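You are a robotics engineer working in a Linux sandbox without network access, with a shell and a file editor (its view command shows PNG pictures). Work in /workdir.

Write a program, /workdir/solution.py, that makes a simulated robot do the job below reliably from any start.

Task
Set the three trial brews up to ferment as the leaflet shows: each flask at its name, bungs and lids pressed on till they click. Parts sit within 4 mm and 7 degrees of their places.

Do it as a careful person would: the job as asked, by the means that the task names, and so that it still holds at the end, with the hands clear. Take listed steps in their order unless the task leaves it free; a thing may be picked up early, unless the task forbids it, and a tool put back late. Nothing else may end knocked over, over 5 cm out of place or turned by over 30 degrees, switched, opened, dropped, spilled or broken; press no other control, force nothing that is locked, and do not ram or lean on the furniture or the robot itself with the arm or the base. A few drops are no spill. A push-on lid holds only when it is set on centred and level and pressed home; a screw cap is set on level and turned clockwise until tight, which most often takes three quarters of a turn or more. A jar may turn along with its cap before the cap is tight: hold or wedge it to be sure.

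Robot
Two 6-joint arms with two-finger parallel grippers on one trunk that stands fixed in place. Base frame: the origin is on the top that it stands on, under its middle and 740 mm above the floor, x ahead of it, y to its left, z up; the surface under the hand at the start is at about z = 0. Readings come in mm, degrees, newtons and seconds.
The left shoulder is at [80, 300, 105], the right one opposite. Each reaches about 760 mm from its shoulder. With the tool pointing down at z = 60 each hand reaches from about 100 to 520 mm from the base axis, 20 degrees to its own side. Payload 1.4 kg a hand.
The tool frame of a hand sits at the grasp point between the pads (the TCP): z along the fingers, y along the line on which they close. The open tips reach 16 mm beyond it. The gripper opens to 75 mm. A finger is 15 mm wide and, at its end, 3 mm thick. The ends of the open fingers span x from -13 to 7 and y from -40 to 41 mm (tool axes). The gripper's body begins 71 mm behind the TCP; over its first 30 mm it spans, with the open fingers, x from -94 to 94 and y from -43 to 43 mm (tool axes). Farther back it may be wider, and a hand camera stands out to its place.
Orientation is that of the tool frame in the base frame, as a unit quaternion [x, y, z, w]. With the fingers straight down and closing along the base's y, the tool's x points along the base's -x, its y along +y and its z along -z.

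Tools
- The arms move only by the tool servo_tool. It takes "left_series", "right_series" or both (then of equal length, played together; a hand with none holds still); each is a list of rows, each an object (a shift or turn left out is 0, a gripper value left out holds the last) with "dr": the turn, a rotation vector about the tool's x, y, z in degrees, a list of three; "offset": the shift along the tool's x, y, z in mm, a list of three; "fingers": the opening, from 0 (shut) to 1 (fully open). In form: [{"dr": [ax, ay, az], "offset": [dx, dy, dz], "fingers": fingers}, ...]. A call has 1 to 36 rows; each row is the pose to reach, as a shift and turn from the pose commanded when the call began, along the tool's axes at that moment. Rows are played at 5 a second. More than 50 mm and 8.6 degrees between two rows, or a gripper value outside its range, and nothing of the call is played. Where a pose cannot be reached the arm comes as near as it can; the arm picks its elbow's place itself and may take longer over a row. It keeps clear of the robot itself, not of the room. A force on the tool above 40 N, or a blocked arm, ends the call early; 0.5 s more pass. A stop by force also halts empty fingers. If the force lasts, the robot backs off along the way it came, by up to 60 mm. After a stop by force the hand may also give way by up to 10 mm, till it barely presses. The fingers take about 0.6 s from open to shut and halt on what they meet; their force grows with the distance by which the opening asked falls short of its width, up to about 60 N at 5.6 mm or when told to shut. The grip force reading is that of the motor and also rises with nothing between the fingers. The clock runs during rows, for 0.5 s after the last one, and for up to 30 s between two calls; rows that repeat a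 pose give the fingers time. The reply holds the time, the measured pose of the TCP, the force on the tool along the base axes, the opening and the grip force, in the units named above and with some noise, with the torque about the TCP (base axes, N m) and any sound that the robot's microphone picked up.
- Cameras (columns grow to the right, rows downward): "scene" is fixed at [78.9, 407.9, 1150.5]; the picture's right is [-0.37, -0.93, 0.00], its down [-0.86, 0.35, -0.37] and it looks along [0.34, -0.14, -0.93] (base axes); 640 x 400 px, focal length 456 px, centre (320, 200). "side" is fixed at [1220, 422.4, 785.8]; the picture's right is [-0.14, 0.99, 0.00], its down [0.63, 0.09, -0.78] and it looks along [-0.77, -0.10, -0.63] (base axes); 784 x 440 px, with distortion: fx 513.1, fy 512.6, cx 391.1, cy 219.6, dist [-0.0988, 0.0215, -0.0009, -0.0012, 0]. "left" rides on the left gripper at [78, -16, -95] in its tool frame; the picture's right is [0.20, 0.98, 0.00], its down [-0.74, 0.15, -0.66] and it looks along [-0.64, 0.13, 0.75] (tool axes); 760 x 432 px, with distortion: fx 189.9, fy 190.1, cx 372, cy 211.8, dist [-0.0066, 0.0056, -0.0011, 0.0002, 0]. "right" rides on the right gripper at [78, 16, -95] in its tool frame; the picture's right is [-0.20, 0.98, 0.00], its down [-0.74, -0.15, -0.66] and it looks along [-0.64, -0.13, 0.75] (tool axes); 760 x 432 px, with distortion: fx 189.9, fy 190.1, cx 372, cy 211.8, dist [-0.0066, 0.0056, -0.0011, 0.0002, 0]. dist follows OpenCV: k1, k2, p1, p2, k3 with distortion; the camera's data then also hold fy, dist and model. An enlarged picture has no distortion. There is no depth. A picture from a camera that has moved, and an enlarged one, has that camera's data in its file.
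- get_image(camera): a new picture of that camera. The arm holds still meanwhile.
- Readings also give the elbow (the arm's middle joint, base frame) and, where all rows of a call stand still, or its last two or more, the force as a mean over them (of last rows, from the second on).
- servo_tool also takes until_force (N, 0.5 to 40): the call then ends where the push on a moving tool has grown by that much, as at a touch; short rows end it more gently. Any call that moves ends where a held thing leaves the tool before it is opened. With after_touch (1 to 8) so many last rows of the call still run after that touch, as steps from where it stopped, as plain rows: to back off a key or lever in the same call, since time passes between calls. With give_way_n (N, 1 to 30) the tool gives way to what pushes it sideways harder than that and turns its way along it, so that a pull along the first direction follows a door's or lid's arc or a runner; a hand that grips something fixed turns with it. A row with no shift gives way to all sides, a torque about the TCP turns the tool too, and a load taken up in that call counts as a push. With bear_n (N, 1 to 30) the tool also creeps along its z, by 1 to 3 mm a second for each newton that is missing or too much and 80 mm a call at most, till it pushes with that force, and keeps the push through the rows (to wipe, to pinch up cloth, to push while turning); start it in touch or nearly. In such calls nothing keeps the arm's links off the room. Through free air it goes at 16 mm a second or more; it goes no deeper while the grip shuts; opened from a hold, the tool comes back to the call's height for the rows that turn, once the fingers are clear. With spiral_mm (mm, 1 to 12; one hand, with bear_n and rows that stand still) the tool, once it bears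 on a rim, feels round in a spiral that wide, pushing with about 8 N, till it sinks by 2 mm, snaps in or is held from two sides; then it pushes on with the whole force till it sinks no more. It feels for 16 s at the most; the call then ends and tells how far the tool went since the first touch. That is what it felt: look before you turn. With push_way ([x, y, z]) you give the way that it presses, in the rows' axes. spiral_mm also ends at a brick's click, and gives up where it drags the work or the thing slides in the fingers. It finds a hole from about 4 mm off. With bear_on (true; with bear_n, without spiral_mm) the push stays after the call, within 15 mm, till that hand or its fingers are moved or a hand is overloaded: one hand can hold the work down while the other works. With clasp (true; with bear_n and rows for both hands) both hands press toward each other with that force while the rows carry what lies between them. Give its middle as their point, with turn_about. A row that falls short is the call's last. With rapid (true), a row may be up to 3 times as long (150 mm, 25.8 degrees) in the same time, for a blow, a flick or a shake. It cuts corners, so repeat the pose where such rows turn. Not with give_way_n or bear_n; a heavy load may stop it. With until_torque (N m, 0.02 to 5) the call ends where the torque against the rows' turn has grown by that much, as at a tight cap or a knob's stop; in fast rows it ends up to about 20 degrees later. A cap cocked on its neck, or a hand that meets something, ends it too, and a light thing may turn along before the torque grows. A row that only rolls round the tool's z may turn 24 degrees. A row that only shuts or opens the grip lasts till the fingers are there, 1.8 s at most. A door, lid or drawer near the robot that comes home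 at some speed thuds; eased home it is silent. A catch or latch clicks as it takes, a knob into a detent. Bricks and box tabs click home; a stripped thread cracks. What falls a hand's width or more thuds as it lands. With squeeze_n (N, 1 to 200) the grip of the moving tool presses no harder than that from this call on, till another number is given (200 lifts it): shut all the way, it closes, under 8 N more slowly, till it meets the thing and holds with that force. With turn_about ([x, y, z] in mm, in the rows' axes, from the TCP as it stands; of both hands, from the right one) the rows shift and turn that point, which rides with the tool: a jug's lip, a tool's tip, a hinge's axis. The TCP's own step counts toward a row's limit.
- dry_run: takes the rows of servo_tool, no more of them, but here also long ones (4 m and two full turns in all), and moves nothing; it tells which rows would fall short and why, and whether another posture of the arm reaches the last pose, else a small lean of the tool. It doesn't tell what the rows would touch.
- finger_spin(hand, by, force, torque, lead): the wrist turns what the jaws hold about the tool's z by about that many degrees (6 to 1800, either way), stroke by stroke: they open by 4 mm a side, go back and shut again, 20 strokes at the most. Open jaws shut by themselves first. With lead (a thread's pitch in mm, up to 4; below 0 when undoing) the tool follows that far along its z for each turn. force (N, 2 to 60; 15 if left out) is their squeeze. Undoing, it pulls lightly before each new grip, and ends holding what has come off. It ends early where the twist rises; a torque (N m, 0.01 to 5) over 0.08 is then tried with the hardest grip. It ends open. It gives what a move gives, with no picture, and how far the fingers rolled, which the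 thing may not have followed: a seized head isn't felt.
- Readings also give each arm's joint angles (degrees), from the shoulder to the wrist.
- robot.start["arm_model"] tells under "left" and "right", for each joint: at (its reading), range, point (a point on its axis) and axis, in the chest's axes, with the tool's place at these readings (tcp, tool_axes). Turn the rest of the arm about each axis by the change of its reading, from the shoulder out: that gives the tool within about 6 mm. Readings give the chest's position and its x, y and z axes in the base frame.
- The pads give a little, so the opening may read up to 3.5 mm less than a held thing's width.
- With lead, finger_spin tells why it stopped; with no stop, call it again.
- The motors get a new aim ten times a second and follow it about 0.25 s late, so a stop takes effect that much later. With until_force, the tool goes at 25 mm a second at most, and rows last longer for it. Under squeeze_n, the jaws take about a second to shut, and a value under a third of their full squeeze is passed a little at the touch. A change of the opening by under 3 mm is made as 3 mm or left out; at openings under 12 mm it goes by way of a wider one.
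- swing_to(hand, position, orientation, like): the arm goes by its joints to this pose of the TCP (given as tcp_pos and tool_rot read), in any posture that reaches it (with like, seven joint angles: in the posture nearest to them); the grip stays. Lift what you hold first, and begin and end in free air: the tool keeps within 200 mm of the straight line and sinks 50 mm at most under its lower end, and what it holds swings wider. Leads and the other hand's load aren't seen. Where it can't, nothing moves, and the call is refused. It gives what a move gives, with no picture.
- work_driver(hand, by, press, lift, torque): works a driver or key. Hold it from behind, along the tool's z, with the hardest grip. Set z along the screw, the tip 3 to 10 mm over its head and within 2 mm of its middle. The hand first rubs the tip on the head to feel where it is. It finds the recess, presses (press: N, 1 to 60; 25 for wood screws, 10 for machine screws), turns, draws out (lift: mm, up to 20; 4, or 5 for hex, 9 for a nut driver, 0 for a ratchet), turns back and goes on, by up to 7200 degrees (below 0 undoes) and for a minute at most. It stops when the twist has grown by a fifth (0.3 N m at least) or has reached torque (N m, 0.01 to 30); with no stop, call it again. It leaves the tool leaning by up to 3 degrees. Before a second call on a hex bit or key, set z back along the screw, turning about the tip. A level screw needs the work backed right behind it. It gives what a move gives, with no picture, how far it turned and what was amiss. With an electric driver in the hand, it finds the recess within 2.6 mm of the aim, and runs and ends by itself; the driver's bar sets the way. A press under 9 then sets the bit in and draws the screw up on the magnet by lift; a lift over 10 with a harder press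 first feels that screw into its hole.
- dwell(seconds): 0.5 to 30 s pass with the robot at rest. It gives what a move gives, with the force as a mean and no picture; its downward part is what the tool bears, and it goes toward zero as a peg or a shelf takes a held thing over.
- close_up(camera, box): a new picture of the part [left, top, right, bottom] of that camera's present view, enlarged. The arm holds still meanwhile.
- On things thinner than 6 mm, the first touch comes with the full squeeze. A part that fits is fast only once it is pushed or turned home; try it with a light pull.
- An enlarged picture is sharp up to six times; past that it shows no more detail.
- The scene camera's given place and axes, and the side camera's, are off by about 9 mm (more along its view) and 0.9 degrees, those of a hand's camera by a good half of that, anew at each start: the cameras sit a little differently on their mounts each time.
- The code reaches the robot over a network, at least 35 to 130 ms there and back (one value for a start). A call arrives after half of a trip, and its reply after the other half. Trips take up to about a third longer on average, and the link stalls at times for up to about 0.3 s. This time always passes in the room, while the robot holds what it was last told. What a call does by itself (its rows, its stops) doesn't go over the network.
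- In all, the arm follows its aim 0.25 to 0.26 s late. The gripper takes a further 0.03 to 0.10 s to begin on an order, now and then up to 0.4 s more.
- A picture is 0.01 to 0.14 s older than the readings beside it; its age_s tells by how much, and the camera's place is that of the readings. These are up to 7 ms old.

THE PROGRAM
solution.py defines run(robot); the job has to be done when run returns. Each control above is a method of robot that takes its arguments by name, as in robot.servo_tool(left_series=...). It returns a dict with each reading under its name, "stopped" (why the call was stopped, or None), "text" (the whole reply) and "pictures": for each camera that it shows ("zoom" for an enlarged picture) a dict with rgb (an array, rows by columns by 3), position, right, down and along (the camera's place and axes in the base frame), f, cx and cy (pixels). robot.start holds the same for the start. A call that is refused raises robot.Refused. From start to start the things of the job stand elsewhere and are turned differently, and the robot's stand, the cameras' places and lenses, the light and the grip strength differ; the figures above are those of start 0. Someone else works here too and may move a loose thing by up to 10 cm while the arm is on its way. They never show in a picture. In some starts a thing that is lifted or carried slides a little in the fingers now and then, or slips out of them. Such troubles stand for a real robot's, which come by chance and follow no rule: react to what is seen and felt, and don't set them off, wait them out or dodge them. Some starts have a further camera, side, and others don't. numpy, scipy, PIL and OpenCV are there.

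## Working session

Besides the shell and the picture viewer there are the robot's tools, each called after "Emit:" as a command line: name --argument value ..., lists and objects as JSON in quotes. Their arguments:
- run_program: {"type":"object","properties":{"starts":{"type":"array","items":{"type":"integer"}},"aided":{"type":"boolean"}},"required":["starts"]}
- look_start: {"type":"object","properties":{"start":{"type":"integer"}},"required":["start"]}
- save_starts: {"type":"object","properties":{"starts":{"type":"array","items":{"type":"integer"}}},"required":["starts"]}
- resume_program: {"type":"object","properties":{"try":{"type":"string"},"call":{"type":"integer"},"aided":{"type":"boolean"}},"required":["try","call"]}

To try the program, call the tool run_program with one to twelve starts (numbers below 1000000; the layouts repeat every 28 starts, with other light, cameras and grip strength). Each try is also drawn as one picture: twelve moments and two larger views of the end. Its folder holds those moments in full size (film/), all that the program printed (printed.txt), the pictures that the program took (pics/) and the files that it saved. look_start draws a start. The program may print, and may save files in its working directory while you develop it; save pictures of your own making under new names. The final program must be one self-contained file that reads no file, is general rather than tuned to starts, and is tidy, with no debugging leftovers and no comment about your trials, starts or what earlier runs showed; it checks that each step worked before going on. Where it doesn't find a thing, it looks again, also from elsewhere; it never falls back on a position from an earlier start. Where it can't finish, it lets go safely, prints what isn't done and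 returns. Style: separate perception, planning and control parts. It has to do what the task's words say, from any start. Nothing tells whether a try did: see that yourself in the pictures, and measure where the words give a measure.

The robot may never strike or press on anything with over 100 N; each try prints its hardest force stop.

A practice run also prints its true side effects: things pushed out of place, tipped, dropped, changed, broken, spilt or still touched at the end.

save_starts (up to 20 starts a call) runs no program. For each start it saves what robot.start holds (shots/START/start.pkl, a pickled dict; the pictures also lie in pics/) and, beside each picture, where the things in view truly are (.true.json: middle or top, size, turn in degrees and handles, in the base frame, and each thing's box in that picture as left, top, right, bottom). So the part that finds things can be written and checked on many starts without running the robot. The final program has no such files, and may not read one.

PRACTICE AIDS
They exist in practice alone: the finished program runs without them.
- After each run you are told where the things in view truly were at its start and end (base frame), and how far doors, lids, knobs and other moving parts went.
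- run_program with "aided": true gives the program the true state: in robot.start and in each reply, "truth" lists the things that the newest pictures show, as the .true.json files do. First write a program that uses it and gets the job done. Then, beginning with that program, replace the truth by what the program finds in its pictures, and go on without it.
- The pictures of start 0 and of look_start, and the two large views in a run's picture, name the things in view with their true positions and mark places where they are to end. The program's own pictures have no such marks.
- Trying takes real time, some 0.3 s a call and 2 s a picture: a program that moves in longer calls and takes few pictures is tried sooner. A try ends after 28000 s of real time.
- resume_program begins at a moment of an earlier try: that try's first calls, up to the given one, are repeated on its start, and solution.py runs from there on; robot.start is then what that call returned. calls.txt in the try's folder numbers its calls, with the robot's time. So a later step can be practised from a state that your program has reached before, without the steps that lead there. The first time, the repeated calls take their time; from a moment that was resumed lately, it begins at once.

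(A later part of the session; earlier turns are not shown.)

```bash
cd /workdir && cat src/e_eyes.py src/f_find.py
```

```text
# ======================================================================================
# PERCEPTION: taking pictures and reading things from them
# ======================================================================================

class Camera(Body):
    """A fixed camera, or one that rides on a hand."""

    def __init__(self, name, data, hand):
        self.lens = Picture(data)
        self.mount = self.lens.pose if hand is None else inverse(hand.kinematics.forward(hand.read)) @ self.lens.pose
        self.balance = np.ones(3)
        super().__init__(name, self.mount, hand)

    def sees(self, points):
        return self.lens.contains(apply(inverse(self.pose), points))

    def box_round(self, points, margin):
        """The part of the view that holds these points, with a margin in mm; None if it has none of them."""
        points = apply(inverse(self.pose), points)
        points = points[points[:, 2] > 15]
        if not self.lens.contains(points).any():
            return None
        pixels, pad = self.lens.project(points), margin * self.lens.focal / points[:, 2:]
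        low, high = np.maximum((pixels - pad).min(0), 0), np.minimum((pixels + pad).max(0), self.lens.size)
        half = np.maximum(high - low, self.lens.size / 6) / 2
        middle = np.clip((low + high) / 2, half, self.lens.size - half)
        return [int(v) for v in (*(middle - half), *(middle + half))]


class Group:
    """Several bodies as one shape, in the axes of the first."""

    def __init__(self, bodies, hidden):
        self.bodies, self.hidden = bodies, hidden
        self.poses = [inverse(bodies[0].pose) @ body.pose for body in bodies]

    def outline(self, eye):
        parts = []
        for body, pose in zip(self.bodies, self.poses):
            part = body.shape.outline(apply(inverse(pose), eye))
            part = part.pick(part.seen & ~self.hidden(body, apply(body.pose, part.points)))
            parts.append(Outline(apply(pose, part.points), part.tangents @ pose[:3, :3].T,
                                 part.inward @ pose[:3, :3].T, part.inner, part.outer, True))
        return Outline.join(parts)


class Eyes:
    """Takes pictures and feeds what they show into the world's filter."""

    GOOD = 0.42          # the share of a thing's edges that must be found
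    ENOUGH = {"bung": 0.46, "float": 0.5, "lid": 0.42, "cup": 0.48, **dict.fromkeys(VESSELS, 0.36)}

    def __init__(self, link, world):
        self.link, self.world = link, world
        self.rng = np.random.default_rng(0)
        self.cameras = {}
        for name in link.start["pictures"]:
            hand, data = world.hands.get(name), link.call("get_image", camera=name)["pictures"][name]
            doubt = spread((3, 3, 6), 0.5) if hand else spread((6, 6, 12), 0.8)
            self.cameras[name] = world.add(Camera(name, data, hand), doubt)
        self.fixed = [camera for camera in self.cameras.values() if camera.parent is None]
        self.overhead = min(self.fixed, key=lambda camera: camera.pose[2, 2])

    def take(self, camera, box=None):
        if box is None:
            data = self.link.call("get_image", camera=camera.kind)["pictures"][camera.kind]
        else:
            data = self.link.call("close_up", camera=camera.kind, box=box)["pictures"]["zoom"]
        picture, hand = Picture(data, camera.balance), camera.parent
        if hand is not None:
            read = hand.kinematics.inverse(picture.pose @ inverse(camera.mount))
            if np.abs(read - hand.read).max() < 1.5 * DEG:
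                self.world.set_posture(hand, read)
        return picture

    # ---------------------------------------------------------------- what hides what

    def robot_parts(self, camera):
        """The robot as hulls and balls, less what lies round this camera."""
        hulls, balls = list(MAST), []
        for hand in self.world.hands.values():
            pose = hand.pose
            hulls += [hull.moved(pose) for hull in finger_hulls(hand.opening) + [GRIPPER_BODY]]
            hulls += foot_hulls(hand.kinematics)
            balls.append(hand.balls(hand.posture))
            if camera.parent is not hand:
                own = camera_balls(hand.kinematics)
                balls.append(np.c_[apply(pose, own[:, :3]), own[:, 3]])
        return hulls, np.concatenate(balls)

    def hidden_test(self, camera, ignore=()):
        """A function that tells which points of a body the camera can't see for other things."""
        eye = camera.pose[:3, 3]
        robot_hulls, balls = self.robot_parts(camera)
        things = {thing: thing.hulls() for thing in self.world.things if thing not in ignore}
        margin = 0.5 if camera.parent else 3.0

        def hidden(body, points):
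            length = np.linalg.norm(points - eye, axis=1)
            rays = (points - eye) / length[:, None]
            along = np.clip(rays @ (balls[:, :3] - eye).T, 0, length[:, None])
            out = (np.linalg.norm(eye + along[..., None] * rays[:, None] - balls[:, :3], axis=2) < balls[:, 3]).any(1)
            for hull in robot_hulls:
                out |= hull.hides(points, eye, margin)
            for thing, hulls in things.items():
                if thing is not body:
                    touching = body is not None and (thing is body.parent or thing.parent is body)
                    for hull in hulls:
                        out |= hull.hides(points, eye, -0.3 if touching else 1.0)
            return out

        return hidden

    def in_view(self, camera, body, ignore=()):
        """The share of a body's edges that the camera would see now."""
        outline = body.shape.outline(apply(inverse(body.pose), camera.pose[:3, 3]))
        points = apply(body.pose, outline.points[outline.seen])
        return np.mean(camera.sees(points) & ~self.hidden_test(camera, ignore)(body, points)) if len(points) else 0

    # ---------------------------------------------------------------- measuring

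    def sight(self, camera, picture, body, shape=None, slack=spread(0.4, 0.4)):
        """Fits a body to a picture, without believing it yet."""
        expected, _ = self.world.relation(body, camera)
        covariance = self.world.doubt(body, camera) + np.diag(slack ** 2)
        test, pose = self.hidden_test(camera), camera.pose

        def hidden(points):
            return np.zeros(len(points), bool) if shape else test(body, apply(pose, points))

        fits = [EdgeFit(picture, looks, expected, covariance, hidden, self.rng).best()
                for looks in ([shape] if shape else body.looks)]
        return max(filter(None, fits), key=lambda fit: fit.quality, default=None)

    def believe(self, camera, body, sighting, floor=None):
        """Takes a sighting in, with the errors that a picture has beyond its noise."""
        middle = np.zeros(3) if body.shape is None else body.shape.middle
        ray = apply(inverse(sighting.pose), np.zeros(3)) - middle
        errors = np.diag((spread(0.15, 0.35) if floor is None else floor) ** 2)
        errors[:3, :3] += np.outer(ray, ray) * 0.003 ** 2
        about_middle = adjoint(frame(middle))
        errors = about_middle @ errors @ about_middle.T
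        information = np.linalg.solve(np.eye(6) + sighting.information @ errors, sighting.information)
        return self.world.observe(body, camera, sighting.pose, information, sighting.twist, limit=6.5)

    def measure(self, camera, picture, body):
        """Measures a body where it is thought to be, if it shows plainly."""
        sighting = self.sight(camera, picture, body)
        return sighting is not None and sighting.quality > 0.5 and self.believe(camera, body, sighting)

    def track(self, camera, picture, body, slack):
        """Measures a body that may have shifted by about slack since it was last seen."""
        near = self.sight(camera, picture, body)
        far = self.sight(camera, picture, body, slack=np.maximum(slack, spread(2.5, 1)))
        known, enough = near.quality if near else 0, self.ENOUGH.get(body.kind, self.GOOD)
        if known > enough and (far is None or far.quality < known + 0.08) and self.believe(camera, body, near):
            return True
        if far is None or far.quality < max(enough, self.GOOD):
            return False
        self.world.loosen(body, slack)
        if camera.parent is not None and not body.held:
            self.world.shake(camera.parent)
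        return self.believe(camera, body, far)

    def close_up(self, camera, bodies, points=None):
        """A picture that just holds these bodies, or these points on them."""
        if points is None:
            points = np.concatenate([apply(body.pose, body.shape.corners) for body in bodies])
        doubt = max(np.sqrt(np.diag(self.world.doubt(body, camera))[:3].max()) for body in bodies)
        box = camera.box_round(points, 5 + 2.5 * doubt)
        return None if box is None else self.take(camera, box)

    def look(self, camera, bodies, slack=None):
        """Measures in one close-up those of the bodies that are in view; gives those that were seen."""
        bodies = [body for body in bodies if self.in_view(camera, body) > 0.15]
        picture = self.close_up(camera, bodies) if bodies else None
        return [body for body in bodies if picture is not None
                and self.track(camera, picture, body, body.slack if slack is None else slack)]

    def look_round(self, camera, picture):
        """Measures the things that stand in the camera's whole view, which calibrates it and its arm."""
        eye = camera.pose[:3, 3]
        near = [thing for thing in self.world.things if thing.kind != "leaflet" and not thing.held
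                and thing.shape.size / np.linalg.norm(apply(thing.pose, thing.shape.middle) - eye) > 0.1
                and self.in_view(camera, thing) > 0.3]
        near.sort(key=lambda thing: -thing.shape.size)
        if near and np.diag(self.world.doubt(near[0], camera))[3:].max() > DEG ** 2:
            sighting = self.sight(camera, picture, near[0], Group(near, self.hidden_test(camera)))
            if sighting is None or sighting.quality < 0.35:
                return []
            self.believe(camera, near[0], sighting, spread(3, 0.7))
        return [thing for thing in near if self.measure(camera, picture, thing)]

    def sees_float(self, camera, cup):
        """Whether a float shows in a cup's mouth; None if the camera can't look in."""
        if not self.look(camera, [cup]):
            return None
        eye, top = apply(inverse(cup.pose), camera.pose[:3, 3]), FLOAT_SEAT[2] + SHAPES["float"].height
        points = np.vstack([ring(2, top), ring(5, top)])
        at_rim = points + (eye - points) * (cup.shape.height - top) / (eye[2] - top)
        points = apply(cup.pose, points[np.hypot(at_rim[:, 0], at_rim[:, 1]) < 12])
        lids = [thing for thing in self.world.things if thing.parent is cup]
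        points = points[~self.hidden_test(camera, lids)(cup, points)]
        if len(points) < 5:
            return None
        picture = self.close_up(camera, [cup])
        colours = picture.colours(picture.project(apply(inverse(camera.pose), points))[None])
        return bool(likeness(colours, MATERIAL_INDEX["yellow"]).mean() > 0.4)

    # ---------------------------------------------------------------- setting the cameras up

    def balance_colours(self, camera, picture):
        """Takes out the camera's colour cast, judging by the bench between the robot's feet and ahead."""
        points = self.rng.uniform((60, -350, 0), (560, 500, 0), (4000, 3))
        points = points[camera.sees(points)]
        points = points[~self.hidden_test(camera)(None, points)] if self.world.things else points
        if len(points) < 50:
            return
        colours = picture.colours(picture.project(apply(inverse(camera.pose), points))[None])[0]
        bench = np.array(MATERIALS["table"][0], float)
        miss = np.linalg.norm(chroma(colours) - chroma(bench), axis=1)
        colour = np.median(colours[miss <= np.percentile(miss, 40)], axis=0)
        for _ in range(3):
            colour = np.median(colours[np.linalg.norm(chroma(colours) - chroma(colour), axis=1) < 0.04], axis=0)
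        gain = bench / colour
        camera.balance = camera.balance * np.clip(gain / gain.mean(), 0.75, 1.33)

    def find_fingers(self, camera):
        """Measures how a hand camera sits, from the open fingers in its picture."""
        hand, shape = camera.parent, open_fingers_shape()
        picture = self.take(camera, camera.box_round(apply(hand.pose, shape.corners), 10))
        expected, _ = self.world.relation(hand, camera)
        sighting = EdgeFit(picture, shape, expected, self.world.doubt(hand, camera),
                           lambda points: np.zeros(len(points), bool), self.rng).best()
        return sighting is not None and sighting.quality > 0.55 and self.believe(camera, hand, sighting, spread(0.5, 0.8))


# ======================================================================================
# PERCEPTION: finding things whose place isn't known
# ======================================================================================

def rim(half_length, half_width, height):
    """Points round a level rectangle."""
    sides = [(x, s * half_width, height) for x in np.linspace(-half_length, half_length, 9) for s in (-1, 1)]
    ends = [(s * half_length, y, height) for y in np.linspace(-0.7, 0.7, 4) * half_width for s in (-1, 1)]
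    return np.array(sides + ends)


class Marks:
    """Points in a thing that show its colour, and points just beside it. A round thing's x faces the camera."""

    def __init__(self, material, inside, beside, brightness=(0, 9), oblong=False, bench=0.8):
        """brightness: the least and the most, as a share of the bench's; bench: how much it counts beside it."""
        self.material, self.inside, self.beside = MATERIAL_INDEX[material], np.vstack(inside), np.vstack(beside)
        self.brightness, self.oblong, self.bench = brightness, oblong, bench
        self.radius = np.hypot(*self.inside[:, :2].T).max()


MARKS = {
    "leaflet": Marks("paper", [rim(203, 90, 4), rim(203, 45, 130), rim(203, 1, 257)],
                     [rim(222, 110, 0), rim(222, 50, 130), rim(210, 0, 282)], (0.4, 9), oblong=True, bench=0),
    "stand": Marks("dark", [rim(192, 30, 20), rim(192, 52, 12)], [rim(216, 72, 12)], (0, 1.15), oblong=True),
    "holder": Marks("wood", [rim(92, 28, 24), rim(60, 28, 10)], [rim(118, 52, 16)], oblong=True),
    "water": Marks("blue", [ring(15, 114), ring(22, 112)], [ring(36, 110, 14)]),
    **{name: Marks(name, [ring(34, 98, 7, 0.4), ring(34, 88, 7, 0.4), ring(7, 152, 6)],
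                   [ring(48, 10, 8, 0.5), ring(48, 115, 8, 0.5) * (-1, 1, 1)], (0.4 * (name != "plum"), 9), bench=0.9)
       for name in BREWS},
    "bung": Marks("red", [ring(10, 27), ring(16, 24)], [ring(29, 20, 14)]),
    "lid": Marks("green", [ring(7, 10), ring(17, 9)], [ring(29, 6, 14)]),
    "float": Marks("yellow", [ring(6, 8, 5), ring(6, 17, 5), ring(6, 26, 5)], [ring(21, 15, 14)]),
}


class Scan:
    """Looks through a whole picture for the colours of things that stand on the bench."""

    AREA = np.stack(np.meshgrid(np.arange(-150, 1050, 7.0), np.arange(-850, 950, 7.0), 0), -1)[:, :, 0]

    def __init__(self, eyes, camera, ignore=()):
        """Leaves out the robot, and the known things but for those to ignore."""
        self.picture, self.rng = eyes.take(camera), eyes.rng
        self.to_camera, self.eye = inverse(camera.pose), camera.pose[:3, 3]
        self.smooth = cv2.GaussianBlur(self.picture.rgb, (0, 0), 0.6)
        self.bench = likeness(self.smooth, MATERIAL_INDEX["table"])
        brightness = self.smooth.sum(-1)
        self.brightness = brightness / np.median(brightness[self.bench >= min(0.9, self.bench.max())])
        self.covered = np.zeros(brightness.shape, np.uint8)
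        hulls, balls = eyes.robot_parts(camera)
        ball = np.vstack([ring(1, 0), ring(0.7, 0.7), ring(0.7, -0.7)])
        for x, y, z, radius in balls:
            self.cover(apply(self.to_camera, radius * ball + (x, y, z)))
        for hull in hulls + [hull for thing in eyes.world.things if thing not in ignore for hull in thing.hulls()]:
            self.cover(apply(self.to_camera, hull.corners))
        self.area = self._bench_area()
        self.tree = KDTree(self.area[:, :2])

    def _bench_area(self):
        """The points of the grid that lie on the bench, in view and not at its very edge."""
        points = apply(self.to_camera, self.AREA)
        in_view = self.picture.contains(points)
        hue = chroma(self.picture.colours(self.picture.project(points), self.smooth))
        bare = in_view & (np.linalg.norm(hue - MATERIAL_CHROMA[MATERIAL_INDEX["table"]], axis=-1) < 0.04)
        bare = cv2.morphologyEx(np.uint8(bare), cv2.MORPH_OPEN, np.ones((7, 7)), borderValue=0)
        _, labels, stats, _ = cv2.connectedComponentsWithStats(bare)
        sizes = stats[labels, cv2.CC_STAT_AREA] * bare
        bench = np.zeros_like(bare)
        if sizes.any():
            cv2.fillConvexPoly(bench, cv2.convexHull(cv2.findNonZero(np.uint8(sizes > 0.15 * sizes.max()))), 1)
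        return self.AREA[in_view & (cv2.erode(bench, np.ones((5, 5))) > 0)]

    def cover(self, corners):
        """Leaves out a convex solid, given in the camera's axes."""
        if corners[:, 2].min() > 15:
            cv2.fillConvexPoly(self.covered, cv2.convexHull(np.int32(self.picture.project(corners).round())), 1)

    def _maps(self, marks):
        """For each pixel: how well it suits the thing, how well its surroundings, and whether it is seen."""
        own = likeness(self.smooth, marks.material) ** 2
        own *= (self.brightness > marks.brightness[0]) & (self.brightness < marks.brightness[1])
        maps = np.dstack([own, (1 - marks.bench * (1 - self.bench)) * (1 - own), np.ones_like(own)])
        maps[self.covered > 0] = maps[[0, -1]] = maps[:, [0, -1]] = 0
        return np.float32(maps)

    def _sample(self, maps, points, spots):
        """The means of the maps over points, for each spot (x, y, yaw)."""
        placed = np.einsum("nij,mj->nmi", turn(2, spots[:, 2]), points) + spots[:, None] * (1, 1, 0)
        return self.picture.colours(self.picture.project(apply(self.to_camera, placed)), maps).mean(1)

    def _scores(self, maps, marks, spots):
        if not marks.oblong:
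            spots[:, 2] = np.arctan2(self.eye[1] - spots[:, 1], self.eye[0] - spots[:, 0])
        inside, beside = self._sample(maps, marks.inside, spots), self._sample(maps, marks.beside, spots)
        scores = inside[:, 0] / (0.3 + 0.7 * inside[:, 2]) * beside[:, 1] / (0.2 + 0.8 * beside[:, 2])
        return scores * np.isfinite(self.tree.query(spots[:, :2], distance_upper_bound=0.4 * marks.radius + 8)[0])

    def candidates(self, kind, most):
        """The likeliest poses of a kind of thing, in the camera's axes and best first."""
        marks = MARKS[kind]
        maps = self._maps(marks)
        if not len(self.area):
            return []
        seeds = self.area[self._sample(maps, np.array([(0, 0, marks.inside[:, 2].mean())]), self.area)[:, 0] > 0.3]
        if not len(seeds):
            return []
        scatter = np.array([0.3 * marks.radius + 3, 0.3 * marks.radius + 3, 0.5])
        spots = self.rng.choice(seeds, min(8 * len(seeds), 20000 if marks.oblong else 5000))
        spots[:, 2] = self.rng.uniform(0, np.pi, len(spots))
        spots += turn(2, spots[:, 2])[..., 0] * marks.radius * self.rng.uniform(-0.8, 0.8, (len(spots), 1))
        for shrink in (1, 0.6, 0.35, 0.2, 0.1, 0.05, 0):
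            scores = self._scores(maps, marks, spots)
            leaders = self._apart(spots, scores, 0.5 * marks.radius + 10, 2 * most + 8)
            best, best_scores = spots[leaders], scores[leaders]
            spots = np.repeat(best, 150 if marks.oblong else 30, axis=0)
            spots = np.vstack([best, spots + shrink * scatter * self.rng.standard_normal(spots.shape)])
        return [self.to_camera @ upright((*best[k, :2], 0), best[k, 2])
                for k in self._apart(best, best_scores, marks.radius + 12, most) if best_scores[k] > 0.12]

    @staticmethod
    def _apart(spots, scores, apart, most):
        kept, scores = [], scores.copy()
        while len(kept) < most and scores.max() > -1:
            kept.append(int(scores.argmax()))
            scores[np.linalg.norm(spots[:, :2] - spots[kept[-1], :2], axis=1) < apart] = -2
        return kept


class Finder:
    """Puts the things of the job into the world, and finds those again that have left their place."""

    COUNTS = {"stand": 1, "holder": 1, "bung": 3, "lid": 2, "float": 2, "water": 1, "leaflet": 1,
              "plum": 1, "cider": 1, "ginger": 1, "cup": 2, "tube": 1}
    ON_BENCH = spread((60, 60, 0.3), (0.1, 0.1, 30))

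    def __init__(self, eyes):
        self.eyes, self.world = eyes, eyes.world

    def missing(self):
        return [kind for kind, count in self.COUNTS.items() if len(self.world.all(kind)) < count]

    def doubt_holder(self):
        """If what stands in the holder wasn't found, the holder may have been mistaken: it is forgotten."""
        if {"cup", "tube"} & set(self.missing()):
            self.world.things = [thing for thing in self.world.things if thing.root.kind != "holder"]

    def search(self, camera, least_view):
        """Adds those of the missing things of which the camera shows at least some share."""
        scan = Scan(self.eyes, camera)
        for kind in filter(self._wanted, self.COUNTS):
            for seen in scan.candidates(kind, self.COUNTS[kind] + 3):
                if not self._wanted(kind):
                    break
                found, sighting = self._confirm(camera, kind, camera.pose @ seen, least_view)
                if found in self.missing():
                    thing = self.world.add(Body(found, frame()), self.ON_BENCH)
                    self.world.things.append(thing)
                    self._stand_at(thing, camera, sighting)
                    for hull in thing.shape.hulls:
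                        scan.cover(apply(sighting.pose, hull.corners))
        if self.world.all("holder"):
            self._search_holder(camera, self.world.one("holder"))

    def _wanted(self, kind):
        """Whether to look for a kind's colour. From above, any flask may be as pale as the ginger beer."""
        return kind in MARKS and bool({kind, *BREWS * (kind == "ginger")} & set(self.missing()))

    def _colours(self, camera, picture, points, thing=None, ignore=()):
        """The colours of those points of a thing that nothing else hides."""
        shown = camera.sees(points) & ~self.eyes.hidden_test(camera, ignore)(thing, points)
        return picture.colours(picture.project(apply(inverse(camera.pose), points))[None])[0, shown]

    def _brew(self, camera, picture, pose, ignore):
        """What a flask holds. Glass and label are as pale as ginger beer, so that is the one with no strong colour."""
        points = apply(pose, np.vstack([ring(r, z, 20) for r in (8, 20, 30) for z in range(15, 125, 5)]))
        colours = self._colours(camera, picture, points, ignore=ignore)
        counts = {name: np.sum(likeness(colours, MATERIAL_INDEX[name]) > 0.6) for name in BREWS}
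        counts["ginger"] = 0.04 * len(colours)
        return max(counts, key=counts.get) if len(colours) > 0.3 * len(points) else None

    def _faded(self, camera, picture, thing):
        """Whether a thing's colour is missing where the picture should show it."""
        marks, pose = MARKS[thing.kind], thing.pose
        x, y, z = camera.pose[:3, 3] - pose[:3, 3]
        points = apply(pose if marks.oblong else upright(pose[:3, 3], np.arctan2(y, x)), marks.inside)
        colours = self._colours(camera, picture, points, thing)
        return (len(colours) > 0.6 * len(points) and marks.radius * picture.focal[0] > 2 * np.linalg.norm((x, y, z))
                and likeness(colours, marks.material).mean() < 0.35)

    def strayed(self, camera, picture):
        """The things on the bench that seem to have left their places."""
        return [thing for thing in self.world.things if thing.parent is None and thing.kind in MARKS
                and thing.kind != "leaflet" and self._faded(camera, picture, thing)]

    def find_again(self, thing, camera):
        """Looks for a thing on the bench, beginning near where it was."""
        if thing.kind not in MARKS:
            return False
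        riders = [other for other in self.world.things if thing in (other, other.root)]
        scan, looks = Scan(self.eyes, camera, riders), {thing.kind, "ginger" if thing.kind in BREWS else thing.kind}
        found = [camera.pose @ seen for kind in looks for seen in scan.candidates(kind, 4)]
        for pose in sorted(found, key=lambda pose: np.linalg.norm(pose[:2, 3] - thing.pose[:2, 3])):
            kind, sighting = self._confirm(camera, thing.kind, pose, 0.4, riders)
            if kind == thing.kind:
                self._stand_at(thing, camera, sighting)
                return True
        return False

    def _stand_at(self, thing, camera, sighting):
        pose = camera.pose @ sighting.pose
        self.world.reset(thing, upright(pose[:3, 3] * (1, 1, 0), yaw_of(pose)), None, self.ON_BENCH)
        self.eyes.believe(camera, thing, sighting)

    def _occupied(self, kind, pose, ignore=()):
        foot = apply(pose, SHAPES[kind].middle * (1, 1, 0) + (0, 0, 6))
        return any(hull.distance(foot) < 0 for thing in self.world.things if thing not in ignore
                   and thing.kind != "leaflet" for hull in thing.hulls())

    def _fit(self, camera, picture, kind, pose, sigmas, ignore=()):
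        hidden, view = self.eyes.hidden_test(camera, ignore), camera.pose
        return EdgeFit(picture, SHAPES[kind], inverse(view) @ pose, np.diag(sigmas ** 2),
                       lambda points: hidden(None, apply(view, points)), self.eyes.rng).best()

    def _confirm(self, camera, kind, pose, least_view, ignore=()):
        """What a close-up shows where a kind of thing seems to stand: its kind and sighting, or (None, None)."""
        slack = 4 + 0.1 * MARKS[kind].radius
        box = camera.box_round(apply(pose, SHAPES[kind].corners), 3 * slack)
        if (box is None or self._occupied(kind, pose, ignore)
                or self.eyes.in_view(camera, Body(kind, pose), ignore) < least_view):
            return None, None
        picture, sigmas = self.eyes.take(camera, box), spread((slack, slack, 10), (1.2, 1.2, 4))
        if kind in BREWS:
            kind = self._brew(camera, picture, pose, ignore)
            if kind is None:
                return None, None
        fits = [self._fit(camera, picture, kind, pose @ upright((0, 0, 0), yaw), sigmas, ignore)
                for yaw in ((0, np.pi) if MARKS[kind].oblong else (0,))]
        fits = [(kind, sighting) for sighting in fits if sighting and sighting.quality > Eyes.GOOD
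                and not self._occupied(kind, camera.pose @ sighting.pose, ignore)
                and (kind not in BREWS or kind == self._brew(camera, picture, camera.pose @ sighting.pose, ignore))]
        return max(fits, key=lambda fit: fit[1].quality, default=(None, None))

    def _search_holder(self, camera, holder):
        """The cups stand in their seats, and the tube in its socket, turned any way."""
        wanted = [("cup", [upright(seat)]) for seat in CUP_SEATS]
        wanted.append(("tube", [upright(TUBE_SEAT, yaw) for yaw in np.arange(12) * np.pi / 6]))
        for kind, guesses in wanted:
            if any(np.linalg.norm(thing.local[:3, 3] - guesses[0][:3, 3]) < 20 for thing in self.world.all(kind)):
                continue
            corners = np.concatenate([apply(holder.pose @ guess, SHAPES[kind].corners) for guess in guesses])
            picture = self.eyes.close_up(camera, [holder], corners)
            if picture is None:
                continue
            fits = [self._fit(camera, picture, kind, holder.pose @ guess, spread(2.5, (1.5, 1.5, 12)))
                    for guess in guesses]
            best = max(filter(None, fits), key=lambda fit: fit.quality * min(fit.count, 70), default=None)
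            if best is not None and best.quality > Eyes.GOOD:
                local = upright(guesses[0][:3, 3], yaw_of(inverse(holder.pose) @ camera.pose @ best.pose))
                thing = self.world.add(Body(kind, local, holder), spread((0.7, 0.7, 0.5), (1, 1, 5)))
                self.world.things.append(thing)
                self.eyes.believe(camera, thing, best)
```

```bash
cd /workdir && cat src/d_world.py tools/debug.py
```

```text
# ======================================================================================
# PERCEPTION: what is known about arms, cameras and things, and how well
# ======================================================================================

def spread(shift, angle_deg):
    """Six standard deviations of a pose; each argument is one number or three."""
    return np.r_[np.broadcast_to(shift, 3), np.broadcast_to(angle_deg, 3) * DEG]


class Body:
    """A thing or a camera, with its pose in the axes of its parent (None is the base)."""

    def __init__(self, kind, local, parent=None):
        self.kind, self.local, self.parent = kind, local, parent
        self.shape = SHAPES.get(kind)
        self.block = None

    @property
    def pose(self):
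        return self.local if self.parent is None else self.parent.pose @ self.local

    @property
    def held(self):
        return isinstance(self.parent, Hand)

    @property
    def root(self):
        """The thing at the bottom of the stack that it is in."""
        return self.parent.root if isinstance(self.parent, Body) else self

    @property
    def slack(self):
        """How far it may shift between two looks: it slides in a grip, on the bench, or wobbles in a seat."""
        if self.held:
            return spread(3, 5)
        return spread((3, 3, 0.1), (0.1, 0.1, 1)) if self.parent is None else spread((1.5, 1.5, 0.5), 1.5)

    @property
    def looks(self):
        """The shapes that it may have now: a rubber bung gives in a grip."""
        share = (self.parent.opening + 1.2) / self.shape.size if self.kind == "bung" and self.held else 1
        return [self.shape] + [Squashed(self.shape, self.local[1, :3], max(share, 0.8))] * bool(share < 0.97)

    def hulls(self):
        pose = self.pose
        return [hull.moved(pose) for hull in self.shape.hulls]

    def jacobian(self, size):
        """How the errors in the filter move this body, in its own axes."""
        out = np.zeros((6, size))
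        if self.parent is not None:
            out += adjoint(inverse(self.local)) @ self.parent.jacobian(size)
        out[:, self.block] += np.eye(6)
        return out

    def correct(self, step):
        self.local = self.local @ twist_to_frame(step)


class Hand:
    """Where a tool truly is. The arm's foot is a little off, and each joint departs from its reading
    by an offset, by flex and play that follow the motor's torque, and by a wobble."""

    DOUBT = np.array([[0.1, 1, 1, 3, 1.5, 1.5], [0.02, 0.02, 0.02, 0.3, 0.5, 0.5], [0.15, 0.12, 0.12, 0.25, 0.15, 0.15],
                      [0.06, 0.04, 0.04, 0.08, 0.1, 0.1]]) * DEG
    USUAL = np.array([[0] * 6, [-0.02, -0.02, -0.02, -0.3, -0.5, -0.5], [-0.14, -0.14, -0.14, -0.1, -0.05, -0.05],
                      [0] * 6]) * DEG
    shape = None

    def __init__(self, side):
        self.side, self.kinematics = side, Kinematics(side)
        self.foot = Body("foot", frame(self.kinematics.base))
        self.errors = self.USUAL.copy()
        self.read, self.command = np.zeros(6), np.zeros(6)
        self.opening, self.home = OPEN, self.kinematics.base          # home: where the tool was at the start
        self.block = None

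    def causes(self, read, lag):
        stiffness = self.kinematics.STIFFNESS
        torque = stiffness * lag - self.kinematics.gravity_torque(read)
        return np.array([np.ones(6), torque, np.tanh(torque / (0.1 * DEG * stiffness)), np.ones(6)])

    def departure(self, read, lag):
        """The true joint angles less the read ones, with the motors aiming lag ahead."""
        return (self.causes(read, lag) * self.errors).sum(0)

    @property
    def misplacement(self):
        return self.foot.pose @ frame(-self.kinematics.base)

    @property
    def posture(self):
        return self.read + self.departure(self.read, self.command - self.read)

    @property
    def pose(self):
        return self.misplacement @ self.kinematics.forward(self.posture)

    def posture_for(self, poses):
        return self.kinematics.inverse(inverse(self.misplacement) @ poses)

    def room(self, postures):
        """How far the joints are from their limits, truly and as read."""
        return np.minimum(self.kinematics.room(postures), self.kinematics.room(postures - self.errors[0]))

    def balls(self, postures):
        balls = link_balls(self.kinematics, postures)
        balls[..., :3] = apply(self.misplacement, balls[..., :3])
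        return balls

    def jacobian(self, size):
        posture = self.posture
        tool = self.kinematics.forward(posture)
        own_axes = np.kron(np.eye(2), tool[:3, :3].T) @ self.kinematics.jacobian(posture)
        out = adjoint(inverse(tool) @ frame(self.kinematics.base)) @ self.foot.jacobian(size)
        out[:, self.block] = np.hstack([own_axes * cause for cause in self.causes(self.read, self.command - self.read)])
        return out

    def correct(self, step):
        self.errors += step.reshape(self.errors.shape)


class World:
    """A Kalman filter over all bodies and hands."""

    def __init__(self):
        self.covariance = np.zeros((0, 0))
        self.members, self.things = [], []
        self.fence, self.berth = None, 0.0          # berth: a further margin that the robot wants round itself
        self.hands = {side: self.add(Hand(side), Hand.DOUBT.ravel()) for side in ("left", "right")}
        for hand in self.hands.values():
            self.add(hand.foot, spread((12, 12, 6), (1, 1, 1.5)))

    def add(self, member, sigmas):
        size = len(self.covariance)
        member.block = slice(size, size + len(sigmas))
        self.covariance = np.pad(self.covariance, (0, len(sigmas)))
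        self.members.append(member)
        self.loosen(member, sigmas)
        return member

    def all(self, *kinds):
        return [thing for thing in self.things if thing.kind in kinds]

    def one(self, kind):
        return self.all(kind)[0]

    def carried(self, hand):
        return next((thing for thing in self.things if thing.parent is hand), None)

    def loosen(self, member, sigmas):
        self.covariance[member.block, member.block] += np.diag(np.square(sigmas))

    def shake(self, hand):
        """The joints may have settled otherwise in their play."""
        self.loosen(hand, np.r_[np.zeros(18), np.full(6, 0.15 * DEG)])

    def reset(self, body, local, parent, sigmas):
        """Forgets where a body was."""
        body.local, body.parent = local, parent
        self.covariance[body.block, :] = self.covariance[:, body.block] = 0
        self.loosen(body, sigmas)

    def relation(self, body, reference):
        """The body's pose in the axes of reference, and how the filter's errors move it."""
        size = len(self.covariance)
        if reference is None:
            return body.pose, body.jacobian(size)
        pose = inverse(reference.pose) @ body.pose
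        return pose, body.jacobian(size) - adjoint(inverse(pose)) @ reference.jacobian(size)

    def doubt(self, body, reference):
        """The covariance of the body's pose relative to reference, in the body's axes."""
        jacobian = self.relation(body, reference)[1]
        return jacobian @ self.covariance @ jacobian.T

    def attach(self, body, parent):
        """From now on the body moves with parent."""
        change = np.eye(len(self.covariance))
        body.local, change[body.block] = self.relation(body, parent)
        body.parent = parent
        self.covariance = change @ self.covariance @ change.T

    def set_posture(self, hand, read):
        """Takes a new reading; the wobble is forgotten as far as the joints have moved."""
        travel = np.abs(read - hand.read)
        keep = np.exp(-(travel + 0.3 * travel.max()) / (5 * DEG))
        rows = np.arange(hand.block.stop - 6, hand.block.stop)
        hand.read = read
        hand.errors[-1] *= keep
        self.covariance[rows, :] *= keep[:, None]
        self.covariance[:, rows] *= keep
        self.covariance[rows, rows] += (1 - keep ** 2) * Hand.DOUBT[-1] ** 2

    def observe(self, body, reference, pose, information, twist=np.zeros(6), limit=np.inf):
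        """Takes in that the body lies at pose (moved by twist) in the axes of reference.

        Refuses, and gives False, if that is more than limit standard deviations from what is known.
        """
        values, vectors = np.linalg.eigh((information + information.T) / 2)
        whiten = (vectors * np.sqrt(np.maximum(values, 0))).T
        total = np.zeros(len(self.covariance))
        for turn_number in range(3):
            believed, jacobian = self.relation(body, reference)
            miss = whiten @ (twist - frame_to_twist(inverse(pose) @ believed))
            effect = whiten @ jacobian
            weight = np.linalg.inv(effect @ self.covariance @ effect.T + np.eye(6))
            if turn_number == 0 and miss @ weight @ miss > limit ** 2:
                return False
            gain = self.covariance @ effect.T @ weight
            step = gain @ (miss + effect @ total) - total
            total += step
            for member in self.members:
                member.correct(step[member.block])
        self.covariance -= gain @ effect @ self.covariance
        self.covariance = (self.covariance + self.covariance.T) / 2
        return True

    def settle(self, thing, seat):
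        """Takes in that a thing sits on a seat."""
        place = seat.pose if seat.base is None else inverse(seat.base.pose) @ seat.pose
        sigmas = spread((seat.play, seat.play, 0.3), (0.4, 0.4, 60))
        self.observe(thing, seat.base, upright(place[:3, 3], yaw_of(thing.local)), np.diag(sigmas ** -2))




# ---- development only ----
import pickle, time, traceback, os
np.set_printoptions(precision=1, suppress=True, linewidth=200)
_LOG = open('log.txt', 'w'); _T0 = time.time(); _DEPTH = [0]; _NOTES = []
def log(*a): print(' ' * _DEPTH[0] + ' '.join(str(x) for x in a), file=_LOG, flush=True)
class Spy:
    def __init__(s, robot): s.r = robot; s.start = robot.start; s.Refused = robot.Refused; s.n = 0; s.t = 0; s.truth = robot.start.get('truth'); s.last = robot.start; s.wait = 0
    def __getattr__(s, name):
        def call(**kw):
            s.n += 1; t = time.time(); r = getattr(s.r, name)(**kw); s.wait += time.time() - t
            if 'time_s' in r: s.t = r['time_s']; s.last = r
            if r.get('truth'): s.truth = r['truth']
            odd = [l for l in r.get('text', '').split('\n') if any(w in l.lower() for w in ('heard', 'short', 'stopped', 'left the'))]
            if odd: log('!!', s.n, odd)
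            return r
        return call
def _name(x):
    if isinstance(x, Body): return x.kind
    if isinstance(x, Seat): return 'on ' + (x.base.kind if x.base else 'bench')
    if isinstance(x, (list, tuple)) and x and isinstance(x[0], Body): return '+'.join(b.kind for b in x)
    if isinstance(x, list) and x and isinstance(x[0], tuple): return ' '.join(a + ':' + b[:2] for a, b in x)
    if isinstance(x, (str, int, bool, Exception)): return str(x)
    if isinstance(x, float): return f'{x:.2f}'
    if isinstance(x, Grip): return f'h{np.degrees(x.heading):.0f}/p{np.degrees(tool_angles(x.tool)[1]):.0f}'
    return ''
def trace(cls, name, after=None):
    f = getattr(cls, name)
    def g(self, *a, **k):
        if after is None: log(f'[{SPY.n} t{SPY.t:.0f}]', name, *([self.hand.side[0].upper()] if cls is Handler else []), *[_name(x) for x in a]); _DEPTH[0] += 1
        try: r = f(self, *a, **k)
        except Failure as e:
            if not hasattr(e, 'logged'): e.logged = 1; log('FAIL', name, e); _NOTES.append(f'{SPY.n} {name}: {str(e)[:70]}')
            raise
        finally:
            if after is None: _DEPTH[0] -= 1
        if after: after(self, r, *a, **k)
        return r
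    setattr(cls, name, g)
def _miss(name):
    def f(self, r, goal, *a, **k):
        h = self.hand; log(f'[{SPY.n}]', name, 'miss', h.pose[:3, 3] - goal[:3, 3], 'z', round(h.pose[2, 3], 1))
    return f
trace(Arm, 'glide', _miss('glide')); trace(Arm, 'come_in', _miss('come_in'))
trace(Arm, 'bear', lambda s, r, push, *a, **k: log(f'[{SPY.n}] bear', round(float(push[2]), 1), s.hand.pose[:3, 3], 'F', SPY.last[s.side + '_force']))
trace(Arm, 'shut', lambda s, r, *a: log(f'[{SPY.n}] shut', s.hand.opening, SPY.last[s.side + '_finger_force']))
_Q = []; _MOVES = []; QUIET = False
_play = Arm._play
def play(self, commands, *a, **k):
    before = self.hand.read.copy(); held = self.world.carried(self.hand); prev = self.hand.command.copy()
    try: r = _play(self, commands, *a, **k)
    except Stopped:
        K = self.kinematics; gap = lambda c, q: np.linalg.norm((K.forward(c) - K.forward(q))[:3, 3]).round()
        log('lead from', gap(prev, before), 'to', gap(commands[-1], self.hand.read), np.degrees(commands[-1] - self.hand.read), 'planned', np.degrees(K.lag_for(self.hand.read, self.push)), 'F', SPY.last[self.side + '_force']); raise
    _MOVES.append(dict(n=SPY.n, side=self.side, before=before, read=self.hand.read.copy(), cmds=np.vstack([prev, commands]), push=self.push.copy(), held=held and held.kind, bias=self.bias.copy(), by=traceback.extract_stack()[-2].name))
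    return r
Arm._play = play
_sight = Eyes.sight
def sight(self, *a, **k):
    s = _sight(self, *a, **k); _Q.append('-' if s is None else f'{s.quality * 100:.0f}'); return s
Eyes.sight = sight
_LINE = []; _SEAT = [None]
def _tracked(self, ok, camera, picture, body, slack): _LINE.append(f"{body.kind}{'' if ok else ' NO'} {'/'.join(_Q[-2:])}")
trace(Eyes, 'track', _tracked)
_HEAD = [0]
def _hf(seat, b):
    if b.held: _HEAD[0] = tool_angles(b.parent.pose)[0]
    return turn(2, -_HEAD[0]) @ seat.pose[:3, :3]
def _looked(self, r, camera, bodies, slack=None):
    if _LINE:
        b, seat = bodies[-1], _SEAT[0]
        where = (('off', *(seat.offsets(b) @ _hf(seat, b).T), 'tilt', np.degrees(_hf(seat, b) @ (inverse(seat.pose) @ b.pose)[:3, 2])[:2]) if seat is not None and b not in seat.bases else ('at', b.local[:3, 3], 'tilt', round(np.degrees(tilt_of(b.pose)), 1)))
        log(f'[{SPY.n}]', camera.kind, ', '.join(_LINE), *where, *(['w', b.parent.opening] if b.held else []))
    _LINE.clear()
trace(Eyes, 'look', _looked)
trace(Eyes, 'look_round', lambda s, r, camera, picture: log(f'[{SPY.n}] round', camera.kind, ''.join(b.kind[:2] + ' ' for b in r)))
trace(Eyes, 'find_fingers', lambda s, r, camera: log('fingers', camera.kind, r))
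trace(Eyes, 'sees_float', lambda s, r, *a: log('float seen', r))
trace(Finder, '_fit', lambda s, r, camera, picture, kind, pose, *a: log(f'[{SPY.n}] fit', kind, pose[:2, 3].round(), None if r is None else (round(float(r.quality), 2), r.count)))
trace(Finder, 'search', lambda s, r, *a: log('missing', s.missing()))
trace(Finder, 'strayed', lambda s, r, camera, picture: r and log('strayed', camera.kind, [(b.kind, b.pose[:2, 3].round()) for b in r]))
trace(Finder, 'find_again', lambda s, r, thing, camera: log('again', camera.kind, thing.kind, r, thing.pose[:2, 3]))
def _true(thing): return [(t['name'][-5:], [int(v) for v in t['centre']], int(t['yaw']), t['tilt']) for t in SPY.truth or [] if np.linalg.norm(np.array(t['centre'][:2]) - thing.pose[:2, 3]) < 45]
_put = Handler.put
def put(self, seat):
    _SEAT[0] = seat; thing = self.load
    try: return _put(self, seat)
    finally:
        _SEAT[0] = None
        if SPY.truth: log('true', _true(thing))
Handler.put = put
trace(Planner, 'leaving', lambda s, r, hand, thing, seat: thing.held and log('leaving', round(r.score.max(), 2), _name(r.best(thing))))
trace(Job, 'choose', lambda s, r, *a: log('chose', r[0], round(r[1].score, 2), r[1].thing.pose[:2, 3]))
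for _n in ('park', 'take', 'put', '_lower', '_fasten', '_wring', '_let_go', 'confirm'): trace(Handler, _n)
for _n in ('survey', 'place', 'recover', 'find'): trace(Job, _n)
class _P(pickle.Pickler):
    def persistent_id(s, o):
        if o is SPY: return 'robot'
        for k, v in SHAPES.items():
            if o is v: return 'shape:' + k
        if isinstance(o, type) and globals().get(o.__name__) is o: return 'class:' + o.__name__
        if isinstance(o, np.ndarray) and o.ndim == 3 and o.shape[0] > 100: return 'none'
class _U(pickle.Unpickler):
    def persistent_load(s, p): return SPY if p == 'robot' else None if p == 'none' else SHAPES[p[6:]] if p[:6] == 'shape:' else globals()[p[6:]]
_JOB = []
def _save(self, r, *a):
    with open(f'ck_{SPY.n}.pkl', 'wb') as f: _P(f).dump(self)
    log(f'== checkpoint {SPY.n} placed {len(self.placed)} real {time.time() - _T0:.0f} wait {SPY.wait:.0f}'); _JOB[:] = [self]
    if STOP is not None and len(self.placed) >= STOP: Job.leave = lambda s: None; raise SystemExit
_KIND = {'flask stand':'stand','cider flask':'cider','plum wine flask':'plum','ginger beer flask':'ginger','catch jar':'water','airlock cup':'cup','airlock float':'float','bored bung':'bung','airlock lid':'lid','airlock holder':'holder','blow-off tube':'tube','leaflet':'leaflet'}
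def _surveyed(self, r):
    T = SPY.get_image(camera='scene').get('truth') or []; out = []
    for t in T + [t for t in SPY.start.get('truth') or [] if t['name'] not in [u['name'] for u in T]]:
        k = _KIND[t['name']]; B = self.world.all(k)
        if not B: continue
        e = [apply(b.pose, b.shape.middle)[:2] - t['centre'][:2] for b in B]; i = np.argmin(np.linalg.norm(e, axis=1))
        out.append((k, e[i], (np.degrees(yaw_of(B[i].pose)) - t['yaw'] + 90) % 180 - 90))
    if out:
        m = np.median([e for _, e, _ in out], axis=0); print('survey', SPY.n, 'shift', m.round(), [(k, (e - m).round().tolist(), round(y)) for k, e, y in out if np.linalg.norm(e - m) > 12 or k == 'leaflet'])
trace(Job, 'survey', _surveyed); trace(Job, 'survey', _save); trace(Job, 'place', _save)
def _verdict():
    T = SPY.get_image(camera='scene')['truth']; of = lambda n: [t for t in T if n in t['name']]
    st = of('stand')[0]; S = inverse(upright((*st['centre'][:2], 0), st['yaw'] * DEG)); out = []
    def rel(t, x, z): return ','.join(f'{v:.0f}' for v in apply(S, t['centre']) - (x, 6, z)).replace('-0', '0') + (f'/t{t["tilt"]}' if t['tilt'] else '')
    for v, n, z in (('cider', 'cider', 85.5), ('plum', 'plum', 85.5), ('ginger', 'ginger', 85.5), ('water', 'jar', 65.5)):
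        x = WELLS[v][0]; out.append(v[:2].upper() + ' ' + ' '.join(rel(t, x, z) for t in of(n)))
        for k, z in (('bung', 161), ('cup', 195), ('float', 203), ('lid', 235)):
            out += [k[0] + rel(t, x, z) for t in of(k) if np.hypot(*(apply(S, t['centre'])[:2] - (x, 6))) < 20]
    return ' '.join(out) + ' TUBE ' + ' '.join(rel(t, 108.7, 142) for t in of('tube'))
_run = run
def run(robot):
    global SPY
    SPY = Spy(robot)
    try:
        if RESUME:
            SPY.n = int(RESUME.split('_')[-1][:-4]); job = _U(open(RESUME, 'rb')).load()
            for H in job.handlers.values(): H.clicks = job.link.clicks; job.world.__dict__.setdefault('berth', 0.)
            (EXTRA or Job.work)(job); job.leave()
        else: _run(SPY)
    except SystemExit: pass
    except Exception: log(''.join(l for l in traceback.format_exc().splitlines(True) if ', in g' not in l and '^^' not in l and 'r = f(' not in l)); print(traceback.format_exc().strip().split('\n')[-1])
    if SPY.truth:
        try: print(_verdict())
        except Exception as e: print('no verdict', repr(e))
    if _JOB and _JOB[0].placed:
        J = _JOB[0]; print('own', ' '.join(f"{n[:2]} {','.join(f'{v:.1f}' for v in (J.placed[n, n].local[:2, 3] - WELLS[n][:2]))}" for n in VESSELS if (n, n) in J.placed))
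    pickle.dump(_MOVES, open('moves.pkl', 'wb'))
    print(f'placed {len(_JOB[0].placed) if _JOB else 0} calls {SPY.n} sim {SPY.t:.0f} real {time.time() - _T0:.0f} wait {SPY.wait:.0f}', _NOTES[:8])
```

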